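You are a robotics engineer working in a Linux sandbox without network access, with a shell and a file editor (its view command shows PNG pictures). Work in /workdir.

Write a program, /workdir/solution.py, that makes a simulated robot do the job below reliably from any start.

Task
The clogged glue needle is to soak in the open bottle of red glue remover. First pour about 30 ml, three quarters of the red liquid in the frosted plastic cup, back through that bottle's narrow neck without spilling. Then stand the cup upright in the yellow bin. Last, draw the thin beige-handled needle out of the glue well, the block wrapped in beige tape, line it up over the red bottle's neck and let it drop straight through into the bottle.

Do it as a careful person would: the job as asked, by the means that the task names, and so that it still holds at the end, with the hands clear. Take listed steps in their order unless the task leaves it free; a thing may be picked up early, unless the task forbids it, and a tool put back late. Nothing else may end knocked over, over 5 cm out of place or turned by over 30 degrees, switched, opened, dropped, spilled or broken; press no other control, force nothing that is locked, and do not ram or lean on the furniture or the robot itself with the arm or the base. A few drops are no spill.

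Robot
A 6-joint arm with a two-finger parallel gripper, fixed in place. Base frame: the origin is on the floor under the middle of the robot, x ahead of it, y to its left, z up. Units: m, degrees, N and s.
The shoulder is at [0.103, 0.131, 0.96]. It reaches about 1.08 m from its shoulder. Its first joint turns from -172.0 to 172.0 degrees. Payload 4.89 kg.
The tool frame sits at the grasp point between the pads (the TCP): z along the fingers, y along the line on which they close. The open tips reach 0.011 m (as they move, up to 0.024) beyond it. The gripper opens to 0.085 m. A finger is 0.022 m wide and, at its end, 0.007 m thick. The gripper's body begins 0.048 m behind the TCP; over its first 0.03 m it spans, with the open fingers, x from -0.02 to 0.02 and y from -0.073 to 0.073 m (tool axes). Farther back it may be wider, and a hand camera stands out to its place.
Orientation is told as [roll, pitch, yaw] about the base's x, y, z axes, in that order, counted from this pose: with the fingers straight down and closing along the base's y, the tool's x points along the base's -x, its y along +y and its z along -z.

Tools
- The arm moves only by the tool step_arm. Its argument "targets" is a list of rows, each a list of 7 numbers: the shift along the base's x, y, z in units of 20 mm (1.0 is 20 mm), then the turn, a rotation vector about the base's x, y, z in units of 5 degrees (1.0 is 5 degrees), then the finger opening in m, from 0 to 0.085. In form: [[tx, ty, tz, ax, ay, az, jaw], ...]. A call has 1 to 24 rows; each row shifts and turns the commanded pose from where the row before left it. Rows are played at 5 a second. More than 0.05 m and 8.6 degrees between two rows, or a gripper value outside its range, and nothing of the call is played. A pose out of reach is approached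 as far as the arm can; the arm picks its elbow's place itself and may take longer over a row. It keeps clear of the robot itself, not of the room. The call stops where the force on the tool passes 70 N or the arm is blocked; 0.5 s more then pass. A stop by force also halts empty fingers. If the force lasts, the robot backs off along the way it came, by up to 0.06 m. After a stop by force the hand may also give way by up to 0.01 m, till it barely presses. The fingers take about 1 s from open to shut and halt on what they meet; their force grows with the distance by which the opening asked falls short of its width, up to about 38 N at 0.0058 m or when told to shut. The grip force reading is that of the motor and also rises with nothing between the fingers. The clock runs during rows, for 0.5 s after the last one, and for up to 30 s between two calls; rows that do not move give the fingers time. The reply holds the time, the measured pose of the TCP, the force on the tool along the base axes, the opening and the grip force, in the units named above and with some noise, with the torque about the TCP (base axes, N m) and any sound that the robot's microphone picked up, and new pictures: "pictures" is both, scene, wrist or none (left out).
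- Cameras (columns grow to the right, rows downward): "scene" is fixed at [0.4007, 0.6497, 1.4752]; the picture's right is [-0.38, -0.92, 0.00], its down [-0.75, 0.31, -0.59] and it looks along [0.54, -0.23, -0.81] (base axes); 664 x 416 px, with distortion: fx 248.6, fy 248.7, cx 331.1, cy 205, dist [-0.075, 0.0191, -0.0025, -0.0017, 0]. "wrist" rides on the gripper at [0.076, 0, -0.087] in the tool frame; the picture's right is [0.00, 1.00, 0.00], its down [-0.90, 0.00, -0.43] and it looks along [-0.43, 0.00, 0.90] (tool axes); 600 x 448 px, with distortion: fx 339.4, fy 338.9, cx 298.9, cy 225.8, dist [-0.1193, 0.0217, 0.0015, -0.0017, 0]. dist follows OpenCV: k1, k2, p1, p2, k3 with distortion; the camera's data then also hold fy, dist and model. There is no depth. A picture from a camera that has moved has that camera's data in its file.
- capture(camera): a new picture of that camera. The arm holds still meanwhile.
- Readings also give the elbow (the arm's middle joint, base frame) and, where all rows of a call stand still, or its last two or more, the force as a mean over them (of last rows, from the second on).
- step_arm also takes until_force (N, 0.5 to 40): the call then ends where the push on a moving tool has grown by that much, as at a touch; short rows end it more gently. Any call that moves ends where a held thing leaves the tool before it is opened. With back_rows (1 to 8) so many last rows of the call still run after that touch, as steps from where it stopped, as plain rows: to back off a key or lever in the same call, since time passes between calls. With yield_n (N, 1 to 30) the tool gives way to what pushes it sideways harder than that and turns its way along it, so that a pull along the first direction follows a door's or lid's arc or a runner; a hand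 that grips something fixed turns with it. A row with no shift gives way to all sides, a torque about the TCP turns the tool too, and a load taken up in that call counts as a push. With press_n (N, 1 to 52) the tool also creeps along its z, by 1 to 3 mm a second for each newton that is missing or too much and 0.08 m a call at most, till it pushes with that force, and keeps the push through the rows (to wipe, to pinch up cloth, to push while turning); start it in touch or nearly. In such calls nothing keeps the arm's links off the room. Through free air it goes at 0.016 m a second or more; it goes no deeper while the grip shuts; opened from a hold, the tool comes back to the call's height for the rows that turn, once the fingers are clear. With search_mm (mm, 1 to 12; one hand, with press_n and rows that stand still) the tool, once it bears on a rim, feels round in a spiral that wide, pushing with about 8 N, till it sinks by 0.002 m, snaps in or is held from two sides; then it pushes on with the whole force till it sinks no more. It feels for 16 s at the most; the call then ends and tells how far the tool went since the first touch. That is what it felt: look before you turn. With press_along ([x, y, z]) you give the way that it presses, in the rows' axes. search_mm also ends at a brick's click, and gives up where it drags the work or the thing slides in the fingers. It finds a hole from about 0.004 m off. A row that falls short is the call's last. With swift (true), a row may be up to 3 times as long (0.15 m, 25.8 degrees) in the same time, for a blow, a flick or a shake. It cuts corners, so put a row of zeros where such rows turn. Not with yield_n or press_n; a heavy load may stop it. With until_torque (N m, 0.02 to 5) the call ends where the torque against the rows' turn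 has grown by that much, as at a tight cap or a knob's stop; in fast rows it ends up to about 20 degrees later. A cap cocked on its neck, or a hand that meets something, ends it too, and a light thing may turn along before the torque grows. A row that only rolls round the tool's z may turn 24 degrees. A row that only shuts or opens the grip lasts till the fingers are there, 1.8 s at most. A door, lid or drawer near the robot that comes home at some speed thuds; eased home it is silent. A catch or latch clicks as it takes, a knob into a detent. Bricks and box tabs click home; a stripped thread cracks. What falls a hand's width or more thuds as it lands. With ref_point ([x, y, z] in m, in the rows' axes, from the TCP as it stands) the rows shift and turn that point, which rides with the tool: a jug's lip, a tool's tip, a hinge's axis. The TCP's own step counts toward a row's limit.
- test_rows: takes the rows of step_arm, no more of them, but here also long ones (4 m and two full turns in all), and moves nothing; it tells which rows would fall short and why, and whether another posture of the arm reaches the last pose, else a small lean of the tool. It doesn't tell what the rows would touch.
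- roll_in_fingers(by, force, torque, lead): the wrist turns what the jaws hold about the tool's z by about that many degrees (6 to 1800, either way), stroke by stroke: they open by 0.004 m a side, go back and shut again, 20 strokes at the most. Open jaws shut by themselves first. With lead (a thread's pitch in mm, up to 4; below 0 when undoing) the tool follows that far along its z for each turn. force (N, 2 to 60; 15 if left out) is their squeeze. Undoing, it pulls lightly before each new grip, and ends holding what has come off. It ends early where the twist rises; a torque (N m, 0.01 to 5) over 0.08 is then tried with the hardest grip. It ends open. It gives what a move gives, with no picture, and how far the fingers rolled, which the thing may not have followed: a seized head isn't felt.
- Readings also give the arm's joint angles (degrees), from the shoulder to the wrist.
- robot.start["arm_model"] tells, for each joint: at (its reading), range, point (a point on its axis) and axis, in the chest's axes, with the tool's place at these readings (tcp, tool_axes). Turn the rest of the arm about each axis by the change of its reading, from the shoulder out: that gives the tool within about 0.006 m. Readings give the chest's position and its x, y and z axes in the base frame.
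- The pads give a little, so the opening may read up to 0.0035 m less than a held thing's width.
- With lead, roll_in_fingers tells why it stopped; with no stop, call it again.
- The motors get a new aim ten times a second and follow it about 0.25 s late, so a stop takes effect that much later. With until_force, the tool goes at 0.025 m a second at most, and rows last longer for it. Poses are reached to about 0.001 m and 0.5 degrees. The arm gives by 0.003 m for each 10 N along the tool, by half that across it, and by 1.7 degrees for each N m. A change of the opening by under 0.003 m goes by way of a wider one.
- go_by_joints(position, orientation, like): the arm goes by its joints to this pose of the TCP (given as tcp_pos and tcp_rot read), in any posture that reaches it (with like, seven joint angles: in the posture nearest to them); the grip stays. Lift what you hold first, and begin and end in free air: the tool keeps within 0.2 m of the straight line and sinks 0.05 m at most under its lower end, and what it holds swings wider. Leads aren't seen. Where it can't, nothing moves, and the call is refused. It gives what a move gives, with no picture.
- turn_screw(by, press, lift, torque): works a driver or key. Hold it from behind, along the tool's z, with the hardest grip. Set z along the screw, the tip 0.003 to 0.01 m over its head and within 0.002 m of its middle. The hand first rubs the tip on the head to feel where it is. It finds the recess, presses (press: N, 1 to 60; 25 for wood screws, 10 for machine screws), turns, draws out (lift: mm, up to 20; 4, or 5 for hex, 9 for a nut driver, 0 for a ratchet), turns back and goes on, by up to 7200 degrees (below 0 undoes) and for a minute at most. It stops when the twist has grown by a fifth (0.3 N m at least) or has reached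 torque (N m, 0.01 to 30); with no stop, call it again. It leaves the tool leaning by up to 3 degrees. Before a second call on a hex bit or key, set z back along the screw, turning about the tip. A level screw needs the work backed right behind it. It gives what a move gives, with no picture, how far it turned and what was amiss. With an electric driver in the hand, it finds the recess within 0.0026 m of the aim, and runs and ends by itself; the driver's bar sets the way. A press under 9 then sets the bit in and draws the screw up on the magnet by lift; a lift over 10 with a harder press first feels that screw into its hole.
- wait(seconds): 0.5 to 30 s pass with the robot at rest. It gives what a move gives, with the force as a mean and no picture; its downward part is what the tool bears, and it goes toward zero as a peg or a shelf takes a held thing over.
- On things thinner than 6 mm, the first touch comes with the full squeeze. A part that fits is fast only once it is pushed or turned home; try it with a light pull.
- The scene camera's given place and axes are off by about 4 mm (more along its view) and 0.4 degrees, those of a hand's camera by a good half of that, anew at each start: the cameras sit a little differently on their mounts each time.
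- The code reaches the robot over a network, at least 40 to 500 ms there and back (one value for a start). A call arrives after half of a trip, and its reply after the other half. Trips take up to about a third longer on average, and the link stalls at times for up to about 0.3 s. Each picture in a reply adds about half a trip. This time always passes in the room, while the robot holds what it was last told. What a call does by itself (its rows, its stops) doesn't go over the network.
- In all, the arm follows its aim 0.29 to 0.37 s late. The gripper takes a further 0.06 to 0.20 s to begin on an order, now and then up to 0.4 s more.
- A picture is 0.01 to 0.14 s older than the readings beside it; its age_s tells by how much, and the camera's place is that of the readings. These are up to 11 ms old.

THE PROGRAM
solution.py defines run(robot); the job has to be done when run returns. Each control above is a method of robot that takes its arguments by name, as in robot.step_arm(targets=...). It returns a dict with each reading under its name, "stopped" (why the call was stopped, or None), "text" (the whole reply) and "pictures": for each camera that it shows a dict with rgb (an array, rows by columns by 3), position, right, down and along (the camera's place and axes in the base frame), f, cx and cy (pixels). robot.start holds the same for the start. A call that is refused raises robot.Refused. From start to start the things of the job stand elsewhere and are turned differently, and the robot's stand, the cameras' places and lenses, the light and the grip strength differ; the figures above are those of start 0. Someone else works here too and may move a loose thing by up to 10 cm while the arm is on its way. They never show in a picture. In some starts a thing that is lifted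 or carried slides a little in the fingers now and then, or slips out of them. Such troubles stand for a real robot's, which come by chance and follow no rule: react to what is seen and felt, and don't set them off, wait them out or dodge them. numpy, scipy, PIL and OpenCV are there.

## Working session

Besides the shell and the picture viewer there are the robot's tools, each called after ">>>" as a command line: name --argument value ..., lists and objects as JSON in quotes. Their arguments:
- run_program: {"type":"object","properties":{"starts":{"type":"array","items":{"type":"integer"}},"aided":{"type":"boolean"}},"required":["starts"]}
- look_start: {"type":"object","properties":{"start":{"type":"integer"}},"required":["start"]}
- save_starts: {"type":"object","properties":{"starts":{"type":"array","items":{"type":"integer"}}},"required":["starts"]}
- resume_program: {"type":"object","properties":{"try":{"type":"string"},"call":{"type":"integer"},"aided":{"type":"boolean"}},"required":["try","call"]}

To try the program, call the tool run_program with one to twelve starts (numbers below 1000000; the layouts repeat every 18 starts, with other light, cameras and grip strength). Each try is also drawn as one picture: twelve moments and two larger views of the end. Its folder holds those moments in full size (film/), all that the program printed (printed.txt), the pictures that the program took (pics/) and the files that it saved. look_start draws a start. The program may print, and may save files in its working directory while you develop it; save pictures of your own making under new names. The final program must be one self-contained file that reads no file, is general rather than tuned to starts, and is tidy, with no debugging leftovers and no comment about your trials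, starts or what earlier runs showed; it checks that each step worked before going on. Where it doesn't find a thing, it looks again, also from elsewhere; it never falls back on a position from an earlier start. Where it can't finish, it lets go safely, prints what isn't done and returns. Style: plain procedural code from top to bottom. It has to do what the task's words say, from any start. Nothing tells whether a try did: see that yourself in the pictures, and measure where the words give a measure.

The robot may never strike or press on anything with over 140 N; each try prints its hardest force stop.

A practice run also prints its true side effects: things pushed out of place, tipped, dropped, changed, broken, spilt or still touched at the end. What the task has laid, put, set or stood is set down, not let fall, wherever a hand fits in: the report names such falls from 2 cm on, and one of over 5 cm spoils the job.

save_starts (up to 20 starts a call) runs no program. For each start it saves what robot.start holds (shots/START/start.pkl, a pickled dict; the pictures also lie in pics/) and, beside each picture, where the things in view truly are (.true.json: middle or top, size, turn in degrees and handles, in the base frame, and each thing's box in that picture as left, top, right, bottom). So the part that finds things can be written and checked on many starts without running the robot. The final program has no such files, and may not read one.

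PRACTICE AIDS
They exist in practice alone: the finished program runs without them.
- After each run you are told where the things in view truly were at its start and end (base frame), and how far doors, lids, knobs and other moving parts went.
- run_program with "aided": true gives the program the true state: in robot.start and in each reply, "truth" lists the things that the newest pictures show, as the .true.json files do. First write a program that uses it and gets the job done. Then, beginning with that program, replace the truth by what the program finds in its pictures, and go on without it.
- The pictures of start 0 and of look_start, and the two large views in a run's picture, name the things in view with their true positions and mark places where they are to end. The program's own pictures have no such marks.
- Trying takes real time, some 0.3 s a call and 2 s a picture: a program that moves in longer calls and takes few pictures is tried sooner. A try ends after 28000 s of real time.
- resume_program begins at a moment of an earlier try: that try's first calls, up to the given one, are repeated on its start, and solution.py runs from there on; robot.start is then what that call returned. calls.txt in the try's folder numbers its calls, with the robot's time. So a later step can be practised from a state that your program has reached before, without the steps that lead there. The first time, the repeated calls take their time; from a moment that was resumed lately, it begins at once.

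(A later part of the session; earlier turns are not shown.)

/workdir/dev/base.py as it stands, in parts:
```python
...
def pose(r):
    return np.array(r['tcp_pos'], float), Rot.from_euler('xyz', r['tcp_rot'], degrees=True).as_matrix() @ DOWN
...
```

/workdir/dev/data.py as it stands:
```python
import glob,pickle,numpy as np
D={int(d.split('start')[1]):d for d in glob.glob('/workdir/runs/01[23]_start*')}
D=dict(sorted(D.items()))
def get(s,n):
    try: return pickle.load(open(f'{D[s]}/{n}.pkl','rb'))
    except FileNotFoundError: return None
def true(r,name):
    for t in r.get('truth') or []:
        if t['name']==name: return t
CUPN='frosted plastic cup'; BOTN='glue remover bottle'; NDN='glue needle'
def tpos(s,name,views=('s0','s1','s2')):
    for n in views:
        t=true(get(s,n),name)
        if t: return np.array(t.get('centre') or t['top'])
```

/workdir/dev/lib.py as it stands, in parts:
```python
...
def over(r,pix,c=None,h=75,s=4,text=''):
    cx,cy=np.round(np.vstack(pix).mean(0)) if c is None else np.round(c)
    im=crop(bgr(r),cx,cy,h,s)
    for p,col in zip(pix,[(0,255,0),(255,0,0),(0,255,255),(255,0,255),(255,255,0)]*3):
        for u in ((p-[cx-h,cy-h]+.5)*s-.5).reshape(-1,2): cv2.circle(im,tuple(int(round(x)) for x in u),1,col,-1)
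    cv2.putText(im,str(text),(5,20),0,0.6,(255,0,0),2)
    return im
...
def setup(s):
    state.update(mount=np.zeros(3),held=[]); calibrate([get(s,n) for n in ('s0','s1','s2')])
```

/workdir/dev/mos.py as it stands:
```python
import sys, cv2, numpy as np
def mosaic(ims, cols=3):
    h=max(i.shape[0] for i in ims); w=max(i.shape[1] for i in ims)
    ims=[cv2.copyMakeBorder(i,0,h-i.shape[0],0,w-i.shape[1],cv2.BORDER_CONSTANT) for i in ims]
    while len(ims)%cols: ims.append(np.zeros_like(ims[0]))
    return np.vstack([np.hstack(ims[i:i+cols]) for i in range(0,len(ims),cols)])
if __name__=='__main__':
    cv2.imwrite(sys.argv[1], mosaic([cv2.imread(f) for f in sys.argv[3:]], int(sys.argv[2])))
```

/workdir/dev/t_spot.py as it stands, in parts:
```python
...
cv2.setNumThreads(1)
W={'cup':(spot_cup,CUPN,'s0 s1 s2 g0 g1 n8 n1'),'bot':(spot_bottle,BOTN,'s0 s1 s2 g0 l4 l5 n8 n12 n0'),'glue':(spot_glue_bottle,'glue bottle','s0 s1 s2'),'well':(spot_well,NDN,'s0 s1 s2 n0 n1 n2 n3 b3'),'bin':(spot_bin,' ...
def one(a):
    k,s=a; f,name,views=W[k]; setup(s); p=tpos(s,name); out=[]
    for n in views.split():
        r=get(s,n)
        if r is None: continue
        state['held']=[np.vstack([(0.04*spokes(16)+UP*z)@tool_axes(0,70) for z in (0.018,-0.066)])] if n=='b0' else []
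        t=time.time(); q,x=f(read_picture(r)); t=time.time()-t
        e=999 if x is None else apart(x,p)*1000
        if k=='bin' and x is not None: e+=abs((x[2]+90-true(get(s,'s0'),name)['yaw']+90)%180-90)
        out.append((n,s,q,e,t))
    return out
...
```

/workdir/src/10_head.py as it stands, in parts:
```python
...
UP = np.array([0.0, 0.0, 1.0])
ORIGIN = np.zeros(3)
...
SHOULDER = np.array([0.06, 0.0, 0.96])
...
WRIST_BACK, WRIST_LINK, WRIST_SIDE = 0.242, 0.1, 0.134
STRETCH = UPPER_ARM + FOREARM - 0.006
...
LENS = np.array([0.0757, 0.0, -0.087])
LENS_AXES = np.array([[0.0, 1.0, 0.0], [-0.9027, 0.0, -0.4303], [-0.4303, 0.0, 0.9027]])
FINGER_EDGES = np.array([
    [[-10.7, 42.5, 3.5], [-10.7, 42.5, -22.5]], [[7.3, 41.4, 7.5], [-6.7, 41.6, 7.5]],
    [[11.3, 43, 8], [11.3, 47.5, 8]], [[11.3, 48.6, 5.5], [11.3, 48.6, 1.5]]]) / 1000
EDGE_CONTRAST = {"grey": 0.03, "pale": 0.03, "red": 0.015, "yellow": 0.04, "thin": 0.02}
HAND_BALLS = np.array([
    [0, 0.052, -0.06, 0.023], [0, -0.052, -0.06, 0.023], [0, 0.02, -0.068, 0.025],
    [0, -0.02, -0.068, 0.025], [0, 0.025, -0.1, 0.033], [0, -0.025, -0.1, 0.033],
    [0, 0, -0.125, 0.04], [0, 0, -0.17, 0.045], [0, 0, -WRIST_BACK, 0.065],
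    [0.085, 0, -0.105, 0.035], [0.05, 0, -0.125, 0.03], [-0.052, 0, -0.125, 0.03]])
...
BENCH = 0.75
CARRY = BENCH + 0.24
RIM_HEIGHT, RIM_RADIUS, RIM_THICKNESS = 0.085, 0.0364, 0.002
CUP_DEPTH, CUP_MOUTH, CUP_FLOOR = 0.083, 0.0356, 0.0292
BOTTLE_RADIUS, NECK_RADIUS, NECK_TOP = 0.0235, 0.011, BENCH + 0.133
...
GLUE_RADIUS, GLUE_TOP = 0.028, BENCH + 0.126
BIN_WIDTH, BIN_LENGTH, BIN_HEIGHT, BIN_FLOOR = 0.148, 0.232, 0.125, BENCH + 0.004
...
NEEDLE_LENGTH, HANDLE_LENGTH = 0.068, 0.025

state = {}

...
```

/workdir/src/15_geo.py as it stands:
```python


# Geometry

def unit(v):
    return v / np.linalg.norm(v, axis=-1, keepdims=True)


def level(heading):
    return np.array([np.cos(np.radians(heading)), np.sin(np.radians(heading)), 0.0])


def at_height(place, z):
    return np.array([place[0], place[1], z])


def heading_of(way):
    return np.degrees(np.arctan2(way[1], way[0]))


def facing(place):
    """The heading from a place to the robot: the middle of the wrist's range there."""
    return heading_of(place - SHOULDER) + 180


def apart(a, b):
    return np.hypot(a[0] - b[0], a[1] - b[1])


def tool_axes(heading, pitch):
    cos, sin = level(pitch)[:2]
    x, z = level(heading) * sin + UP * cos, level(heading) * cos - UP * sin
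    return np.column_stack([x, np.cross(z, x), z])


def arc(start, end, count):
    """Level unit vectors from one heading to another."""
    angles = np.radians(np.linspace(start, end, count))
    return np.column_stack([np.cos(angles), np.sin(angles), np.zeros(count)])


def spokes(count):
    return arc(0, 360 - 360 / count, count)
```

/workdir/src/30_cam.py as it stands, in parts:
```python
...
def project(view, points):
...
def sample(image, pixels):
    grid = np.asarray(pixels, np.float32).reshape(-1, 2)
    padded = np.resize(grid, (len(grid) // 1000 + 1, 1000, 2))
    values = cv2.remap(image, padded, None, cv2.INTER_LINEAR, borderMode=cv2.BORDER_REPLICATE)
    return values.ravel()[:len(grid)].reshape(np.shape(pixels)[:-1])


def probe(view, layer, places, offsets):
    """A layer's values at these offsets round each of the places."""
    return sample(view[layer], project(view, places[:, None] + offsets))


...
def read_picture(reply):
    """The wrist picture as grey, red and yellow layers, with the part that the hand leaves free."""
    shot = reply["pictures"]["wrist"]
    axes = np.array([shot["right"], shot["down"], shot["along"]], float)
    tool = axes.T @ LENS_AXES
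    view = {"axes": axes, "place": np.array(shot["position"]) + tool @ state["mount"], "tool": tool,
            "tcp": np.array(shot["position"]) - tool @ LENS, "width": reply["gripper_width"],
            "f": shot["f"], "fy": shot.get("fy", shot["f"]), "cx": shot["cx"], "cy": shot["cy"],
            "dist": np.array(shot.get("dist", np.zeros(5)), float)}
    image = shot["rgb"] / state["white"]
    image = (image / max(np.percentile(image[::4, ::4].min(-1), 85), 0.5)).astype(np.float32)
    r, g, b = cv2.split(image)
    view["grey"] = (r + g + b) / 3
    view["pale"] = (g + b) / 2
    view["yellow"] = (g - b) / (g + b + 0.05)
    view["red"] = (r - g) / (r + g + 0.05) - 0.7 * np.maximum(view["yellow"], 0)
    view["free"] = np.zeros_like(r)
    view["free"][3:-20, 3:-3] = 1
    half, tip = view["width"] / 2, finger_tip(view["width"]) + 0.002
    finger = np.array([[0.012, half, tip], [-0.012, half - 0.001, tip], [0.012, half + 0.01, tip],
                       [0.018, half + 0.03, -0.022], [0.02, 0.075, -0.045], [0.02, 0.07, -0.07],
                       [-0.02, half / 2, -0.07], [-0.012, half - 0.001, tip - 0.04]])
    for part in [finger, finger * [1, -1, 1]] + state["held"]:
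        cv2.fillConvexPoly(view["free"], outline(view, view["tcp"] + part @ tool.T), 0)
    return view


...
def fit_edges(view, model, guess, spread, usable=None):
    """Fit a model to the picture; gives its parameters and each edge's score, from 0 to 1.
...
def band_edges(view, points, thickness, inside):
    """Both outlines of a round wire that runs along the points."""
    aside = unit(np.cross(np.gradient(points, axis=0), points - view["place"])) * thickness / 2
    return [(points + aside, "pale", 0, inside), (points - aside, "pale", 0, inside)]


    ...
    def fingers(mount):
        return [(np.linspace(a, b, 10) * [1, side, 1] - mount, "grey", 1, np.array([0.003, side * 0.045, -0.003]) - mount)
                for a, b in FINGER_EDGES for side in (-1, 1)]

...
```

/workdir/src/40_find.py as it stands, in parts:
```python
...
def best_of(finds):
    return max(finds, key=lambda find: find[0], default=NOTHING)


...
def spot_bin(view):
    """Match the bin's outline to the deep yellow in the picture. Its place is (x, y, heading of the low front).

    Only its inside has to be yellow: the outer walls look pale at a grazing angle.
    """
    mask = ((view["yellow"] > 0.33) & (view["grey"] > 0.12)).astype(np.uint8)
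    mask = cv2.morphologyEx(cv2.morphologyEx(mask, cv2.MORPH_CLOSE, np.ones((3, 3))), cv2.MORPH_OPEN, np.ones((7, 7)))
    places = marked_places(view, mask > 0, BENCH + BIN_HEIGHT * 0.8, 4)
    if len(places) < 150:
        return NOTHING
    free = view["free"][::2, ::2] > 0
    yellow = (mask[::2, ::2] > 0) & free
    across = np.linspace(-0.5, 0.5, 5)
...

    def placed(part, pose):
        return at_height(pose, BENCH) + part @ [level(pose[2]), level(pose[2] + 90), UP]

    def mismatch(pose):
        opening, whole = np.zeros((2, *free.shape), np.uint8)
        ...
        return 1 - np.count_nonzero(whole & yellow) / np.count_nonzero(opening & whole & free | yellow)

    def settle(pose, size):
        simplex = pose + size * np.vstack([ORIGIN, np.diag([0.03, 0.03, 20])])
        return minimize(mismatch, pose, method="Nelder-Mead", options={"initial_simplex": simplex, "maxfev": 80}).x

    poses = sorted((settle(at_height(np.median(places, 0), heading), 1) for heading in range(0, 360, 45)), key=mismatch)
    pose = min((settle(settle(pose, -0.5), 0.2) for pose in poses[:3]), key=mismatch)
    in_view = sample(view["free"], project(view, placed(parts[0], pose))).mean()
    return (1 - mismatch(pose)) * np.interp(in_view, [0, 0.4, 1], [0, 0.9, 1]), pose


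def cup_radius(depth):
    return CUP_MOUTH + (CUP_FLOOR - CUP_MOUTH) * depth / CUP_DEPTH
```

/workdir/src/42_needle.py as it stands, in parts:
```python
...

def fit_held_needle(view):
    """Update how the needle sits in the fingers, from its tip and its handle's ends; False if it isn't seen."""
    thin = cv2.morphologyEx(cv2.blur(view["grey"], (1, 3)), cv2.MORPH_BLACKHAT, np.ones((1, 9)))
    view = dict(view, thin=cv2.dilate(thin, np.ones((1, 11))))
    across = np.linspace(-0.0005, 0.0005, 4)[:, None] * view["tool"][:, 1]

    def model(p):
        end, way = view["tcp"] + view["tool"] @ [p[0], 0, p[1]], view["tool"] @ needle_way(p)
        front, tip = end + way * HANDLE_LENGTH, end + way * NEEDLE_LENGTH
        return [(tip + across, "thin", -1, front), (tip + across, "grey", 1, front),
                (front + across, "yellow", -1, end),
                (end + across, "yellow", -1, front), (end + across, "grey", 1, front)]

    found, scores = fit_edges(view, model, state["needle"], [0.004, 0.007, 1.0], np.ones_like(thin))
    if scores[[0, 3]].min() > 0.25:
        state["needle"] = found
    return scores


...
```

```bash
cd /workdir && python3 - <<'E'
p='src/42_needle.py'; s=open(p).read()
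s=s[:s.index('\n\ndef fit_held_needle')]
open(p,'w').write(s)
p='src/40_find.py'; s=open(p).read()
s=s[:s.index('\n\ndef cup_radius')]
open(p,'w').write(s)
p='src/10_head.py'; s=open(p).read()
s=s.replace(', "thin": 0.02}','}')
open(p,'w').write(s)
E
cat >> src/15_geo.py <<'E'


def cup_radius(depth):
    return CUP_MOUTH + (CUP_FLOOR - CUP_MOUTH) * depth / CUP_DEPTH


def cup_volume(tilt, head):
    """What the round cup holds at this tilt with the surface that far above its lip."""
    cos, sin = level(tilt)[:2]
    depths = (np.arange(60) + 0.5) / 60 * CUP_DEPTH
    radii = cup_radius(depths)
    chords = np.clip((CUP_MOUTH - (depths * cos + head) / sin) / radii, -1, 1)
    return 1e6 * CUP_DEPTH * np.mean(radii ** 2 * (np.arccos(chords) - chords * np.sqrt(1 - chords ** 2)))
E
cat > src/45_held.py <<'E'


# Things in the hand. A seat is a point of the thing in the tool's axes and the pitch that stands it upright:
# (x, y, z, pitch). The point is the middle of the cup's rim, or the needle's tip.

def seat_point(seat, offsets):
    """Points of the held thing in the tool's axes, from their offsets with the thing upright."""
    return seat[:3] + offsets @ tool_axes(0, seat[3])


def seen_at(view, seat, offsets):
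    return view["tcp"] + seat_point(seat, offsets) @ view["tool"].T


def tilt_in(view, seat):
    return (np.degrees(np.arctan2(-view["tool"][2, 2], view["tool"][2, 0])) - seat[3] + 180) % 360 - 180


def fit_held_cup(view, seat):
    """Fit the squeezed rim, with the pool while the cup is upright and with its foot once it is tilted."""
    oval = RIM_RADIUS * spokes(72) * [1, min(0.162 + 11.3 * view["width"], 1), 1]
    upright = abs(tilt_in(view, seat)) < 20

    def model(p):
        edges = band_edges(view, seen_at(view, p, oval), RIM_THICKNESS, seen_at(view, p, ORIGIN))
        if upright:
            pool = seen_at(view, p, -UP * p[4])
            return edges + [(pool + cup_radius(p[4]) * spokes(60), "red", -1, pool)]
        foot = seen_at(view, p, FOOT_RADIUS * arc(110, 250, 30) - UP * CUP_DEPTH)
        return edges + band_edges(view, foot, 0.001, seen_at(view, p, -UP * CUP_DEPTH))

    found, scores = fit_edges(view, model, [*seat, 0.073], [0.003, 0.001, 0.004, 4, 0.004], view["frame"])
    return min(scores[:2].mean(), scores[2:].mean()), found[:4]


def measure_cup(view, seat):
    """The volume in the tilted cup, from where the liquid's edge crosses its floor; None if that isn't seen."""
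    chords = np.arange(-0.8, 0.9, 0.005) * CUP_FLOOR
    floor = np.stack(np.meshgrid(chords, np.linspace(-0.008, 0.008, 17), [-CUP_DEPTH], indexing="ij"), -1)
    paleness = sample(view["pale"], project(view, seen_at(view, seat, floor))).mean((1, 2))
    redness = sample(view["red"], project(view, seen_at(view, seat, floor))).mean((1, 2))
    rise = gaussian_filter1d(redness, 4, order=1)
    if np.ptp(redness) < 0.08:
        return None
    tilt = tilt_in(view, seat)
    cos, sin = level(tilt)[:2]
    return cup_volume(tilt, (CUP_MOUTH - chords[rise.argmax()]) * sin - CUP_DEPTH * cos)


def fit_held_needle(view, seat):
    """The needle slides without turning: find where its shaft ends, and its handle between the fingers."""
    thin = cv2.morphologyEx(cv2.blur(view["grey"], (1, 3)), cv2.MORPH_BLACKHAT, np.ones((1, 9)))
    view = dict(view, thin=np.tanh(cv2.dilate(thin, np.ones((1, 11))) / 0.1))
    slides = np.mgrid[-0.012:0.012:0.0005, 0:1, -0.022:0.012:0.0005].reshape(3, -1).T
    tips, up = seen_at(view, seat, slides), view["tool"] @ tool_axes(0, seat[3])[2]
    span = np.linspace(0.0005, 0.004, 8)[:, None] * up

    def step(layer, places):
        return (probe(view, layer, places, span) - probe(view, layer, places, -span)).mean(1)

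    shaft = probe(view, "thin", tips, 6 * span).mean(1)
    tip = np.maximum(step("thin", tips), 0) * shaft
    ends = tips + up * (NEEDLE_LENGTH + 0.0005)
    end = (np.tanh(step("grey", ends) / 0.15) - np.tanh(step("yellow", ends) / 0.15)) / 2
    best = np.argmax(tip + end - 5 * np.linalg.norm(slides, axis=1))
    return min(tip[best], end[best]), np.r_[seat_point(seat, slides[best]), seat[3]]
E
sed -i '/paleness = sample/d' src/45_held.py
python3 - <<'E'
p='/workdir/src/30_cam.py'; s=open(p).read()
s=s.replace('''    view["free"] = np.zeros_like(r)
    view["free"][3:-20, 3:-3] = 1
''','''    view["frame"] = np.zeros_like(r)
    view["frame"][3:-25, 3:-3] = 1
    view["free"] = view["frame"].copy()
''')
open(p,'w').write(s)
p='/workdir/src/10_head.py'; s=open(p).read()
s=s.replace("CUP_DEPTH, CUP_MOUTH, CUP_FLOOR = 0.083, 0.0356, 0.0292","CUP_DEPTH, CUP_MOUTH, CUP_FLOOR, FOOT_RADIUS = 0.083, 0.0356, 0.0292, 0.0282")
open(p,'w').write(s)
E
cat > dev/t_n4.py <<'E'
from lib import *
for s in D:
    setup(s); w=-tool_axes(0,120)[2]; seat0=np.r_[w*0.061,120.]; line=f'{s}'
    for n in ('n6','n7','n8','n9','n10'):
        r=get(s,n)
        if r is None: continue
        v=read_picture(r); t=true(r,NDN); q,p=fit_held_needle(v,seat0)
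        c=p[:3]-w*0.034-(np.array(t['centre'])-v['tcp'])@v['tool']
        c=tool_axes(0,120)@c*1000
        line+=f" | {c[0]:.1f} {c[2]:.1f} {q:.2f}"
    line+=' ||'; seat=np.r_[UP*0.018@tool_axes(0,70),70]
    for n in ('closed','l2','l3','l4','l5','b0'):
        r=get(s,n); v=read_picture(r); q,seat=fit_held_cup(v,seat); t=true(r,CUPN)
        line+=f" {q:.2f} {abs(tilt_in(v,seat))-t['tilt']:.1f}"+(f" V{measure_cup(v,seat) or 0:.1f}" if n in('l4','l5') else '')+' |'
    print(line)
E
python3 dev/t_n4.py
```

```text
0 | 1.8 0.1 0.69 | 2.8 1.0 0.41 | 2.0 -0.2 0.76 | 2.3 -0.5 0.84 | 1.5 -0.4 0.75 || 0.65 1.2 | 0.62 1.5 | 0.57 0.0 | 0.39 -0.7 V39.1 | 0.37 -0.7 V40.5 | 0.64 1.4 |
1 | 1.4 -1.4 0.80 | 3.6 0.5 0.10 | 0.0 -2.7 0.88 | 0.4 -1.6 0.87 | -1.2 -2.2 0.72 || 0.64 1.1 | 0.63 1.5 | 0.54 -0.6 | 0.39 0.3 V38.0 | 0.36 0.2 V38.2 | 0.66 1.4 |
2 | 0.7 0.0 0.83 | 1.3 0.3 0.56 | 1.9 0.1 0.72 | 0.8 -0.3 0.66 | 1.0 0.3 0.73 || 0.62 1.6 | 0.66 1.7 | 0.61 0.1 | 0.42 -0.3 V38.5 | 0.38 -0.0 V39.0 | 0.73 0.1 |
3 | 0.9 0.1 0.75 | 2.5 0.5 0.44 | 1.3 -0.6 0.71 | 0.9 -0.7 0.68 | 0.5 -0.8 0.64 || 0.67 0.6 | 0.68 0.6 | 0.55 -0.3 | 0.47 -0.3 V36.7 | 0.43 -1.5 V39.4 | 0.72 0.6 |
4 | 2.4 -0.1 0.68 | 5.5 2.2 0.42 | 3.5 1.0 0.70 | 3.5 1.2 0.73 | 3.0 1.1 0.62 || 0.61 0.5 | 0.65 0.7 | 0.49 -0.2 | 0.52 0.1 V37.4 | 0.48 -0.1 V39.0 | 0.71 0.7 |
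5 | 48.3 66.5 0.12 | 42.3 60.3 0.08 || 0.61 1.2 | 0.59 -0.5 | 0.58 -0.7 | 0.48 -0.7 V38.8 | 0.46 -0.8 V38.5 | 0.69 0.5 |
6 | 1.3 0.7 0.79 | 1.4 -0.1 0.20 | -0.3 -1.3 0.87 | -1.3 -2.0 0.87 | -0.3 -0.9 0.82 || 0.69 0.6 | 0.68 0.5 | 0.60 -0.1 | 0.44 0.1 V43.1 | 0.42 -0.2 V37.5 | 0.69 0.7 |
7 | 1.4 0.6 0.83 | -3.2 -1.2 0.23 | 1.1 -0.5 0.80 | -0.5 -1.4 0.86 | 0.2 -1.8 0.77 || 0.68 0.6 | 0.67 -0.3 | 0.47 -0.1 | 0.53 0.9 V42.2 | 0.50 0.6 V37.2 | 0.70 -0.7 |
8 | 5.5 2.5 0.63 | -0.4 -1.0 0.38 | 2.3 -0.2 0.91 | 1.4 -0.8 0.75 | -7.8 -3.6 0.79 || 0.64 0.9 | 0.68 0.8 | 0.48 0.0 | 0.52 -0.2 V38.0 | 0.49 -0.0 V38.7 | 0.73 0.8 |
9 | 3.9 1.1 0.53 | -3.6 -6.0 0.17 | 3.6 1.6 0.68 | 3.9 1.2 0.70 | -7.9 -5.1 0.72 || 0.59 1.0 | 0.61 1.0 | 0.52 -0.5 | 0.51 -0.3 V38.1 | 0.51 -0.9 V37.6 | 0.68 -0.7 |
10 | 0.0 -0.4 0.83 | -9.4 -2.6 0.21 | 1.5 -0.4 0.77 | 2.7 0.4 0.74 | 1.2 -0.7 0.74 || 0.66 -0.0 | 0.64 -0.4 | 0.49 -0.8 | 0.42 0.4 V43.4 | 0.37 -0.7 V34.6 | 0.71 -1.4 |
11 | 0.8 -0.6 0.83 | 1.3 0.4 0.53 | 1.7 -0.9 0.82 | 3.2 1.3 0.69 | 2.9 0.1 0.53 || 0.63 0.9 | 0.64 1.2 | 0.55 -0.9 | 0.40 0.0 V42.5 | 0.37 -1.3 V41.0 | 0.69 -1.5 |
12 | 0.4 -0.8 0.83 | -9.9 -3.9 0.33 | 0.7 -1.1 0.82 | 1.0 0.1 0.79 | 0.2 -1.3 0.78 || 0.74 0.8 | 0.67 0.9 | 0.64 -0.3 | 0.44 -0.4 V36.5 | 0.38 -1.5 V39.9 | 0.72 0.7 |
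13 | 2.8 0.5 0.82 | 1.0 -0.3 0.65 | 3.3 1.1 0.60 | 2.3 0.3 0.66 | -3.2 -2.3 0.62 || 0.68 1.0 | 0.65 1.2 | 0.60 -1.0 | 0.49 -0.6 V38.2 | 0.43 -1.2 V40.0 | 0.70 0.7 |
14 | 1.2 -0.6 0.83 | -10.5 -3.4 0.30 | 2.8 -0.3 0.74 | 2.0 -1.2 0.79 | 2.5 -1.3 0.80 || 0.66 0.6 | 0.63 1.2 | 0.51 -1.0 | 0.51 -0.4 V38.9 | 0.47 -0.6 V38.6 | 0.71 0.9 |
15 | 1.3 -0.9 0.68 | 2.2 0.0 0.68 | 2.3 0.3 0.72 | 1.2 -1.5 0.73 | 1.0 -0.7 0.66 || 0.67 1.3 | 0.67 1.4 | 0.58 -0.4 | 0.44 -0.3 V37.4 | 0.37 -0.6 V38.5 | 0.72 1.4 |
16 | 2.0 -0.7 0.77 | 2.1 -1.4 0.29 | 1.6 -0.7 0.84 | 1.4 -0.6 0.81 | 1.4 -0.8 0.68 || 0.70 0.6 | 0.64 0.4 | 0.54 0.2 | 0.42 -0.3 V37.1 | 0.38 -0.5 V38.2 | 0.71 -2.0 |
17 | 1.0 -0.5 0.86 | -10.8 -4.7 0.26 | 1.8 -0.7 0.74 | 1.8 -0.5 0.73 | 2.5 0.7 0.63 || 0.66 0.6 | 0.64 0.7 | 0.49 -0.0 | 0.46 0.0 V38.4 | 0.46 -0.5 V38.6 | 0.70 0.5 |
```

```bash
cd /workdir && sed -i 's/NEEDLE_LENGTH + 0.0005/NEEDLE_LENGTH + 0.0015/' src/45_held.py && cat > dev/t_v.py <<'E'
from lib import *
ims=[]
for s,n in ((0,'l5'),(6,'l4'),(10,'l4'),(10,'l5'),(11,'l4'),(12,'l4')):
    setup(s); seat=np.r_[UP*0.018@tool_axes(0,70),70]
    for m in ('closed','l2','l3',n):
        r=get(s,m); v=read_picture(r); q,seat=fit_held_cup(v,seat)
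    ch=np.arange(-0.8,0.9,0.1)*CUP_FLOOR
    P=project(v,seen_at(v,seat,np.column_stack([ch,0*ch,0*ch-CUP_DEPTH])))
    F=project(v,seen_at(v,seat,FOOT_RADIUS*spokes(40)-UP*CUP_DEPTH)); Rm=project(v,seen_at(v,seat,RIM_RADIUS*spokes(60)*[1,0.162+11.3*v['width'],1]))
    ims.append(over(r,[P,F,Rm],c=(300,250),h=100,s=3,text=f'{s} {measure_cup(v,seat):.1f}'))
cv2.imwrite('/workdir/pics/m.png',mosaic(ims,3))
print([(t,round(cup_volume(t,0),1),round(cup_volume(t,0.002),1)) for t in range(60,88,2)])
E
python3 dev/t_v.py
```

```text
[(60, np.float64(78.1), np.float64(88.4)), (62, np.float64(69.0), np.float64(79.0)), (64, np.float64(60.3), np.float64(70.0)), (66, np.float64(52.1), np.float64(61.4)), (68, np.float64(44.3), np.float64(53.1)), (70, np.float64(36.9), np.float64(45.4)), (72, np.float64(30.1), np.float64(38.0)), (74, np.float64(23.7), np.float64(31.2)), (76, np.float64(17.9), np.float64(24.8)), (78, np.float64(12.6), np.float64(18.9)), (80, np.float64(8.0), np.float64(13.6)), (82, np.float64(4.1), np.float64(8.9)), (84, np.float64(1.2), np.float64(5.0)), (86, np.float64(0.0), np.float64(2.0))]
```

View /workdir/pics/m.png

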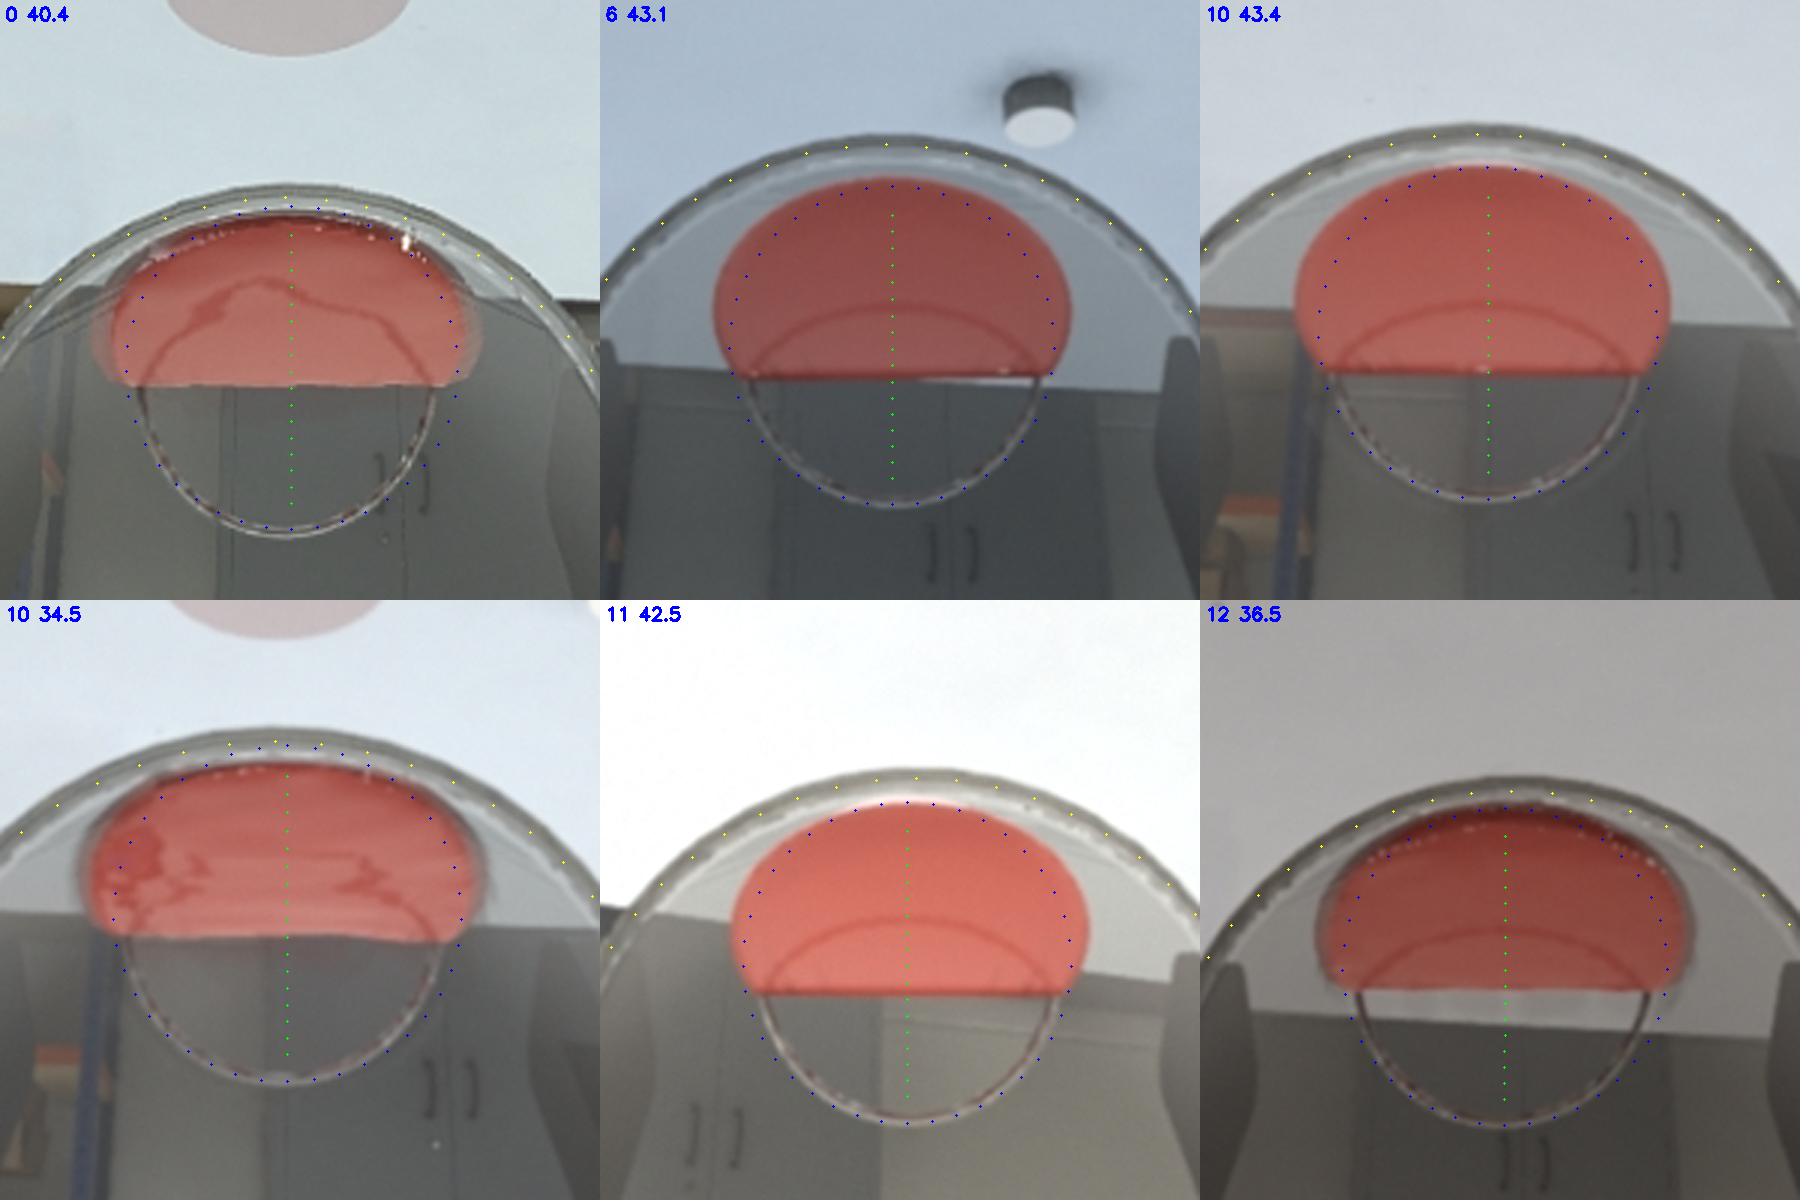

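```bash
cd /workdir && python3 - <<'E'
p='src/45_held.py'; s=open(p).read()
s=s.replace('''    oval = RIM_RADIUS * spokes(72) * [1, min(0.162 + 11.3 * view["width"], 1), 1]
''','''    squeeze = [1, min(0.162 + 11.3 * view["width"], 1), 1]
    oval = RIM_RADIUS * spokes(72) * squeeze
''').replace("FOOT_RADIUS * arc(110, 250, 30) - UP","FOOT_RADIUS * arc(100, 260, 36) * squeeze - UP")
open(p,'w').write(s)
E
cat > dev/t_v2.py <<'E'
import lib
from lib import *
R={}
for s in D:
    setup(s); seat=np.r_[UP*0.018@tool_axes(0,70),70]
    for m in ('closed','l2','l3','l4','l5'):
        r=get(s,m); v=read_picture(r); t=true(r,CUPN); s0=seat
        for f in (0.0276,0.0288,0.0294,0.0282):
            lib.FOOT_RADIUS=f; q,seat=fit_held_cup(v,s0)
            c=(seen_at(v,seat,-UP*0.0425)-t['centre'])@v['tool']@tool_axes(0,seat[3]).T*1000
            R.setdefault((m,f),[]).append([q,tilt_in(v,seat)-t['tilt'],*c,(measure_cup(v,seat) or 0) if m>'l3' else 0])
for k,v in R.items():
    if k[0]>'l2' or k[1]==0.0282: print(k,np.median(v,0).round(2),np.std(v,0).round(2))
E
python3 dev/t_v2.py
```

```text
('closed', 0.0282) [ 0.66  0.81 -0.5   0.3  -0.81  0.  ] [0.04 0.36 0.59 0.51 0.55 0.  ]
('l2', 0.0282) [ 0.65  0.88 -0.37  0.17 -0.88  0.  ] [0.02 0.77 0.5  0.4  0.67 0.  ]
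('l3', 0.0276) [ 0.41  0.08  0.39 -0.14 -0.65  0.  ] [0.08 0.36 0.54 0.38 0.81 0.  ]
('l3', 0.0288) [ 0.44 -0.78  1.01 -0.17 -0.37  0.  ] [0.09 0.38 0.5  0.41 0.79 0.  ]
('l3', 0.0294) [ 0.45 -1.17  1.26 -0.17 -0.2   0.  ] [0.09 0.43 0.58 0.41 0.78 0.  ]
('l3', 0.0282) [ 0.43 -0.44  0.76 -0.13 -0.61  0.  ] [0.08 0.34 0.5  0.38 0.83 0.  ]
('l4', 0.0276) [ 0.51  0.51 -0.03 -0.05 -0.86 36.29] [0.04 0.44 0.57 0.43 0.87 2.49]
('l4', 0.0288) [ 0.5  -0.47  0.57  0.12 -0.5  38.46] [0.04 0.51 0.6  0.47 0.93 2.34]
('l4', 0.0294) [ 0.5  -0.74  0.77 -0.01 -0.69 39.44] [0.04 0.5  0.61 0.48 0.86 2.32]
('l4', 0.0282) [ 0.51 -0.06  0.29  0.08 -0.54 37.45] [0.05 0.46 0.59 0.47 0.88 2.45]
('l5', 0.0276) [ 0.48  0.34  0.06 -0.16 -0.58 36.63] [0.04 0.43 0.43 0.56 0.91 1.13]
('l5', 0.0288) [ 0.47 -0.59  0.53 -0.13 -0.45 38.27] [0.05 0.45 0.42 0.61 0.95 1.24]
('l5', 0.0294) [ 0.46 -0.92  0.87 -0.01 -0.34 39.16] [0.04 0.46 0.48 0.59 0.84 1.33]
('l5', 0.0282) [ 0.49 -0.08  0.25 -0.09 -0.37 37.31] [0.05 0.47 0.46 0.6  0.93 1.29]
```

```bash
cd /workdir && sed -i 's/0.0292, 0.0282/0.0292, 0.028/' src/10_head.py && python3 - <<'E'
p='src/10_head.py'; s=open(p).read()
s=s[:s.index('state = {}')]+'''# The work.
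CUP_GRIP, CUP_JAW = 0.019, 0.06
LIP = np.array([RIM_RADIUS, 0.0, 0.0])
LIP_SHORT, LIP_GAP = 0.004, 0.007
DRY_TILT, LAST_HEAD, SHARE_LEFT = 58, 0.0, 0.25

state = {}


class Setback(Exception):
    """Something went wrong that another attempt may put right."""


class Unfinished(Exception):
    """A step can't be completed."""
'''
open(p,'w').write(s)
p='src/30_cam.py'; s=open(p).read()
s=s.replace('''    for part in [finger, finger * [1, -1, 1]] + state["held"]:
''','''    parts = [finger, finger * [1, -1, 1]]
    if state["held"] == "cup":
        parts.append(seat_point(state["seat"], np.vstack([0.04 * spokes(16), 0.033 * spokes(16) - UP * CUP_DEPTH])))
    for part in parts:
''')
open(p,'w').write(s)
p='dev/lib.py'; s=open(p).read().replace('held=[]','held=None'); open(p,'w').write(s)
p='dev/t_spot.py'; s=open(p).read()
s=s.replace("state['held']=[np.vstack([(0.04*spokes(16)+UP*z)@tool_axes(0,70) for z in (0.018,-0.066)])] if n=='b0' else []","state['held']='cup' if n in('b0','l3','l4','l5') else None; state['seat']=np.r_[UP*0.018@tool_axes(0,70),70]")
s=s.replace("'glue bottle','s0 s1 s2'","'glue bottle','s0 s1 s2 g0 l3 n0 n1 n2 n8 b3'").replace("g0 l4 l5","g0 l3 l4 l5")
open(p,'w').write(s)
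E
cat > src/20_arm.py <<'E'


# The arm

def posture(tcp, axes):
    """How far the arm is stretched in this pose, and its first joint's angle."""
    wrist = tcp - WRIST_BACK * axes[:, 2] - SHOULDER
    swing = heading_of(wrist) - np.degrees(np.arcsin(min(WRIST_SIDE / np.hypot(*wrist[:2]), 1)))
    joint = wrist + WRIST_LINK * unit(np.cross(level(swing + 90), axes[:, 2]))
    return np.hypot(joint @ level(swing), joint[2]), swing


def reachable(tcp, heading, pitch):
    axes = tool_axes(heading, pitch)
    stretch, swing = posture(tcp, axes)
    return stretch < STRETCH - 0.004 and abs(heading - swing - 180) < 150 and abs(level(swing + 90) @ axes[:, 2]) < 0.8


def within_reach(tcp, axes):
    for _ in range(4):
        tcp = tcp + level(facing(tcp)) * max(posture(tcp, axes)[0] - STRETCH, 0)
    return tcp


def note_pose(reply):
    axes = Rotation.from_euler("xyz", reply["tcp_rot"], degrees=True).as_matrix() @ np.diag([-1, 1, -1])
    swing = reply["joint angles"][0]
    heading = swing + (heading_of(axes[:, 1]) + 90 - swing) % 360
    pitch = 90 - np.degrees(np.arctan2(axes[:, 2] @ level(heading), -axes[2, 2]))
    state.update(tcp=np.array(reply["tcp_pos"]), axes=axes, heading=heading, pitch=pitch)


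def play(poses, rest=1, picture=False, touch=None):
    """Play (tcp, axes) poses and some still rows. Only a touch that was asked for may stop them."""
    rows = []
    for tcp, axes in poses:
        shift = np.round(tcp - state["tcp"], 4)
        turn = np.round(Rotation.from_matrix(axes @ state["axes"].T).as_rotvec(degrees=True), 2)
        rows.append(np.r_[shift / 0.02, turn / 5, state["jaw"]].tolist())
        state["tcp"] = state["tcp"] + shift
        state["axes"] = Rotation.from_rotvec(turn, degrees=True).as_matrix() @ state["axes"]
    rows += [[0.0] * 6 + [state["jaw"]]] * rest
    for first in range(0, len(rows), 24):
        options = {"until_force": touch} if touch else {}
        if picture and first + 24 >= len(rows):
            options["pictures"] = "wrist"
        reply = state["robot"].step_arm(targets=rows[first:first + 24], **options)
        if reply["stopped"]:
            note_pose(reply)
            break
    held = state["held"]
    if held and reply["gripper_width"] < state["jaw"] + 0.002:
        state["held"] = None
        raise Setback(f"the {held} is not in the fingers")
    if reply["stopped"] and "left the tool" in reply["stopped"]:
        raise Setback(reply["stopped"])
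    if reply["stopped"] and not touch:
        raise Setback(reply["stopped"])
    return reply


def move(place, heading=None, pitch=None, point=ORIGIN, speed=0.15, spin=30, **options):
    """Take a point of the tool straight to a place, easing in and out; speed and spin are the peaks per second."""
    start = np.r_[state["tcp"] + state["axes"] @ point, state["heading"], state["pitch"]]
    end = np.r_[place, start[3] if heading is None else heading, start[4] if pitch is None else pitch]
    seconds = max(np.linalg.norm((end - start)[:3]) / speed, np.linalg.norm((end - start)[3:]) / spin)
    poses = []
    for phase in np.linspace(0, np.pi, int(seconds * 8) + 2)[1:]:
        now = start + (end - start) * (1 - np.cos(phase)) / 2
        axes = tool_axes(*now[3:])
        poses.append((within_reach(now[:3] - axes @ point, axes), axes))
    state["heading"], state["pitch"] = end[3:]
    return play(poses, **options)


def rise():
    if state["tcp"][2] < CARRY - 0.005:
        move(at_height(state["tcp"], CARRY), speed=0.1, rest=0)


def travel(place, heading, pitch, point=ORIGIN, **options):
    """Move to a pose by way of the height where the hand clears everything on the bench."""
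    tcp = place - tool_axes(heading, pitch) @ point
    pace = {"speed": 0.12, "spin": 25} if state["held"] else {"speed": 0.18, "spin": 38}
    if apart(tcp, state["tcp"]) > 0.02 or np.hypot(heading - state["heading"], pitch - state["pitch"]) > 12:
        rise()
        if tcp[2] < CARRY - 0.005:
            move(at_height(tcp, CARRY), heading, pitch, rest=0, **pace)
    return move(place, heading, pitch, point, **pace, **options)


def set_jaw(opening, **options):
    state["jaw"] = opening
    return play([], rest=5, **options)


def look_at(place, heading, pitch, distance):
    """Take a picture with the place in its upper half, where the fingers don't hide it."""
    return travel(place, heading, pitch, LENS + distance * GAZE, picture=True, rest=2)


def obstacles(skip):
    """The tall things as upright posts: x, y, radius, top."""
    shapes = {"cup": (RIM_RADIUS, BENCH + RIM_HEIGHT), "bottle": (BOTTLE_RADIUS, NECK_TOP),
              "glue bottle": (GLUE_RADIUS, GLUE_TOP), "well": (0.018, BENCH + NEEDLE_LENGTH)}
    places = state["places"]
    posts = [[*places[name][:2], *shapes[name]] for name in shapes if name in places and name not in skip]
    if "bin" in places:
        walls = spokes(72) / np.abs(spokes(72)).max(1, keepdims=True) * [BIN_LENGTH / 2, BIN_WIDTH / 2, 0]
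        posts += [[x, y, 0.005, BENCH + BIN_HEIGHT] for x, y, _ in in_bin(places["bin"], walls)]
    return np.array(posts).reshape(-1, 4)


def clearance(tcp, axes, opening, posts):
    fingers = [[0, side * (opening / 2 + y), z, radius]
               for side in (-1, 1) for y, z, radius in ((0, 0, 0.012), (0.008, -0.025, 0.016))]
    balls = np.vstack([HAND_BALLS, fingers])
    middles = tcp + balls[:, :3] @ axes.T
    beside = np.linalg.norm(middles[:, None, :2] - posts[:, :2], axis=-1) - posts[:, 2]
    above = middles[:, 2:] - posts[:, 3]
    return np.min(np.hypot(np.maximum(beside, 0), np.maximum(above, 0)) - balls[:, 3:], initial=1.0)


def choose(options, opening, skip):
    """Of options (cost, heading, [(tcp, pitch), ...]), the best in reach and clear of things, or None."""
    posts = obstacles(skip)
    rated = []
    for cost, heading, poses in options:
        if all(reachable(tcp, heading, pitch) for tcp, pitch in poses):
            gap = min(clearance(tcp, tool_axes(heading, pitch), opening, posts) for tcp, pitch in poses)
            if gap > 0:
                rated.append((min(gap, 0.03) - cost, (heading, poses[0])))
    return best_of(rated)[1]
E
cat >> src/15_geo.py <<'E'


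def in_bin(pose, offsets):
    """Points given along and across a bin whose pose is (x, y, heading of its low front)."""
    return at_height(pose, BENCH) + offsets @ np.array([level(pose[2]), level(pose[2] + 90), UP])
E
python3 - <<'E'
p='/workdir/src/40_find.py'; s=open(p).read()
s=s.replace('''    def placed(part, pose):
        return at_height(pose, BENCH) + part @ [level(pose[2]), level(pose[2] + 90), UP]

''','').replace('placed(part, pose)','in_bin(pose, part)').replace('placed(parts[0], pose)','in_bin(pose, parts[0])')
s=s.replace('''in the picture. Its place is (x, y, heading of the low front).

    Only its inside has to be yellow: the outer walls look pale at a grazing angle.
    """''','''in the picture; its outer walls may look pale."""''')
open(p,'w').write(s)
p='/workdir/src/10_head.py'; s=open(p).read()
s=s.replace("FINGER_EDGES =","GAZE = np.array([-0.23, 0.0, 0.973])\nHEADINGS = np.arange(0, 500, 5.0)\nFINGER_EDGES =")
open(p,'w').write(s)
E
python3 dev/t_spot.py glue bot cup well; cat dev/t_plan.py; python3 - <<'E'
import sys; sys.path.insert(0,'/workdir/dev')
from data import *
for s,n in ((0,'b2'),(5,'n6'),(5,'n7'),(0,'n11'),(0,'n12')):
    r=get(s,n); print(s,n,r['stopped'],r.get('heard'),r['gripper_width'],r['tcp_pos'],r['clock'])
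E
```

```text
glue s0 good 0 [] err 0 bad [(13, 0.66, 572), (10, 0.64, 572), (4, 0.54, 568), (3, 0.5, 734)] t 0.14
glue s1 good 18 [0.76 0.78 0.78 0.86] err 2.8 bad [] t 0.14
glue s2 good 18 [0.95 0.96 0.97 0.97] err 3.3 bad [] t 0.12
glue g0 good 2 [0.94 0.97] err 0.6 bad [(16, 0.5, 37), (0, 0.37, 214), (3, 0.36, 225), (6, 0.29, 232)] t 0.08
glue l3 good 4 [0.44 0.46 0.75 0.97] err 8.7 bad [(1, 0.44, 34), (14, 0.3, 599), (2, 0.3, 37), (6, 0.27, 62)] t 0.07
glue n0 good 0 [] err 0 bad [(15, 0.66, 220), (12, 0.65, 221), (2, 0.63, 220), (3, 0.63, 220)] t 0.07
glue n1 good 0 [] err 0 bad [(16, 0.69, 129), (5, 0.68, 129), (17, 0.45, 89), (6, 0.43, 89)] t 0.12
glue n2 good 18 [0.66 0.73 0.75 0.77] err 4.2 bad [] t 0.13
glue n8 good 4 [0.87 0.95 0.97 1.  ] err 3.9 bad [(9, 0.24, 590), (11, 0.24, 551), (13, 0.24, 577), (3, 0.23, 581)] t 0.07
glue b3 good 0 [] err 0 bad [(1, 0.76, 572), (12, 0.69, 583), (7, 0.53, 676), (3, 0.52, 700)] t 0.09
bot s0 good 0 [] err 0 bad [(9, 0.3, 977), (6, 0.29, 695), (8, 0.28, 842), (14, 0.26, 885)] t 0.41
bot s1 good 14 [0.45 0.54 0.54 0.56] err 2.6 bad [(7, 0.37, 613), (16, 0.37, 209), (17, 0.36, 241), (0, 0.19, 478)] t 0.26
bot s2 good 16 [0.49 0.51 0.53 0.54] err 5.0 bad [(0, 0.33, 214), (16, 0.24, 288)] t 0.32
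bot g0 good 7 [0.22 0.61 0.64 0.7 ] err 2.6 bad [(5, 0.2, 204), (17, 0.19, 226), (7, 0.17, 416), (3, 0.16, 409)] t 0.26
bot l3 good 14 [0.39 0.72 0.73 0.73] err 1.5 bad [(7, 0.0, 15), (9, 0.0, 34), (16, 0.0, 16), (17, 0.0, 43)] t 0.19
bot l4 good 7 [0.   0.01 0.05 0.56] err 10.7 bad [(9, 0.32, 252), (4, 0.26, 301), (8, 0.25, 239), (16, 0.25, 254)] t 0.35
bot l5 good 18 [0.58 0.58 0.58 0.59] err 2.1 bad [] t 0.18
bot n8 good 17 [0.64 0.64 0.65 0.65] err 1.5 bad [] t 0.43
bot n12 good 17 [0.65 0.66 0.66 0.66] err 1.8 bad [] t 0.31
bot n0 good 2 [0.53 0.67] err 1.6 bad [(8, 0.26, 408), (16, 0.25, 231), (12, 0.25, 171), (3, 0.25, 432)] t 0.19
cup s0 good 0 [] err 0 bad [(8, 0.34, 398), (15, 0.34, 293), (13, 0.33, 319), (6, 0.31, 357)] t 0.48
cup s1 good 18 [0.61 0.63 0.63 0.64] err 3.6 bad [] t 0.29
cup s2 good 18 [0.64 0.64 0.64 0.65] err 3.6 bad [] t 0.37
cup g0 good 18 [0.58 0.6  0.6  0.61] err 1.7 bad [] t 0.28
cup g1 good 18 [0.56 0.58 0.58 0.58] err 1.4 bad [] t 0.26
cup n8 good 0 [] err 0 bad [(10, 0.26, 342), (2, 0.22, 313), (12, 0.18, 394), (11, 0.16, 164)] t 0.3
cup n1 good 0 [] err 0 bad [(4, 0.36, 185), (8, 0.25, 421), (6, 0.24, 140), (2, 0.23, 346)] t 0.26
well s0 good 17 [0.47 0.6  0.67 0.71] err 8.5 bad [(6, 0.12, 20)] t 0.02
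well s1 good 18 [0.8  0.83 0.91 0.93] err 7.5 bad [] t 0.03
well s2 good 18 [0.71 0.78 0.78 0.78] err 6.5 bad [] t 0.02
well n0 good 18 [0.92 0.93 0.93 0.93] err 6.1 bad [] t 0.04
well n1 good 18 [0.9  0.92 0.93 0.93] err 5.7 bad [] t 0.07
well n2 good 18 [0.87 0.94 0.94 0.94] err 6.3 bad [] t 0.03
well n3 good 18 [0.87 0.93 0.93 0.94] err 5.8 bad [] t 0.07
well b3 good 0 [] err 0 bad [(15, 0.76, 286), (16, 0.19, 282), (5, 0.19, 445), (6, 0.18, 266)] t 0.03
import sys; sys.path.insert(0,'dev')
from z import *
import json,glob
exec(open('dev/plan.py').read())
L={}
for s in range(18):
    T={'glue needle':{'centre':[0.582,0.521,0.788] if s==0 else [0.512,0.52,0.788]}}
    for c in ('scene','wrist'):
        for t in json.load(open(f'shots/{s}/pics/000_{c}.true.json'))['things']: T[t['name']]=t
    for f in glob.glob(f'runs/004_start{s}/o?.pkl'):
        for t in load(f).get('truth') or []: T[t['name']]=t
    g=lambda n: np.array(T[n].get('centre') or T[n].get('top'))
    L[s]=dict(cup=g('frosted plastic cup'),bot=g('glue remover bottle'),bin=g('reject bin'),yaw=T['reject bin']['yaw'],nd=g('glue needle'))
pickle.dump(L,open('dev/layouts.pkl','wb'))
for s,l in L.items():
    fixed=[[*l['nd'][:2],0.015,0.823],[*l['nd'][:2],0.06,0.775],[*(l['nd'][:2]+[.107,.097]),0.028,0.876]]
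    out=[]
    for P in (66,70,74):
        lip=tool(0,P).T@np.array([0.036,0,0.02])
        a=plan_grasp(np.r_[l['cup'][:2],0.816],P,fixed+[[*l['bot'][:2],0.024,0.883]])
        b=plan_pour(np.r_[l['bot'][:2],0.883],P,lip,fixed)
        c=plan_bin(l['bin'],l['yaw'],P)
        out.append(f"{a[0]:.0f}/{a[1]*1e3:.0f} {b[0]:.0f}/{b[1]*1e3:.0f} "+(f"{c[1]:.0f}/{c[0]*1e3:.0f}" if c else 'none'))
    print(s,round(np.linalg.norm(l['bin'][:2]-[.06,0]),2),l['yaw'],' | '.join(out))
0 b2 stopped in row 11: the force on the tool changed by as much as was asked; the commanded pose now lies on the row's line, as far along as the tool got None 0.0655 [0.8233, 0.1844, 0.8224] 62.1
5 n6 None thud 0.0 [0.4531, 0.5362, 0.8625] 99.1
5 n7 stopped in row 1: the held thing left the tool; the commanded pose is now the measured one None 0.0 [0.4531, 0.5362, 0.8623] 99.9
0 n11 None None 0.0198 [0.5676, 0.7802, 0.928] 111.2
0 n12 None None 0.0846 [0.5679, 0.7802, 0.9832] 113.0
```

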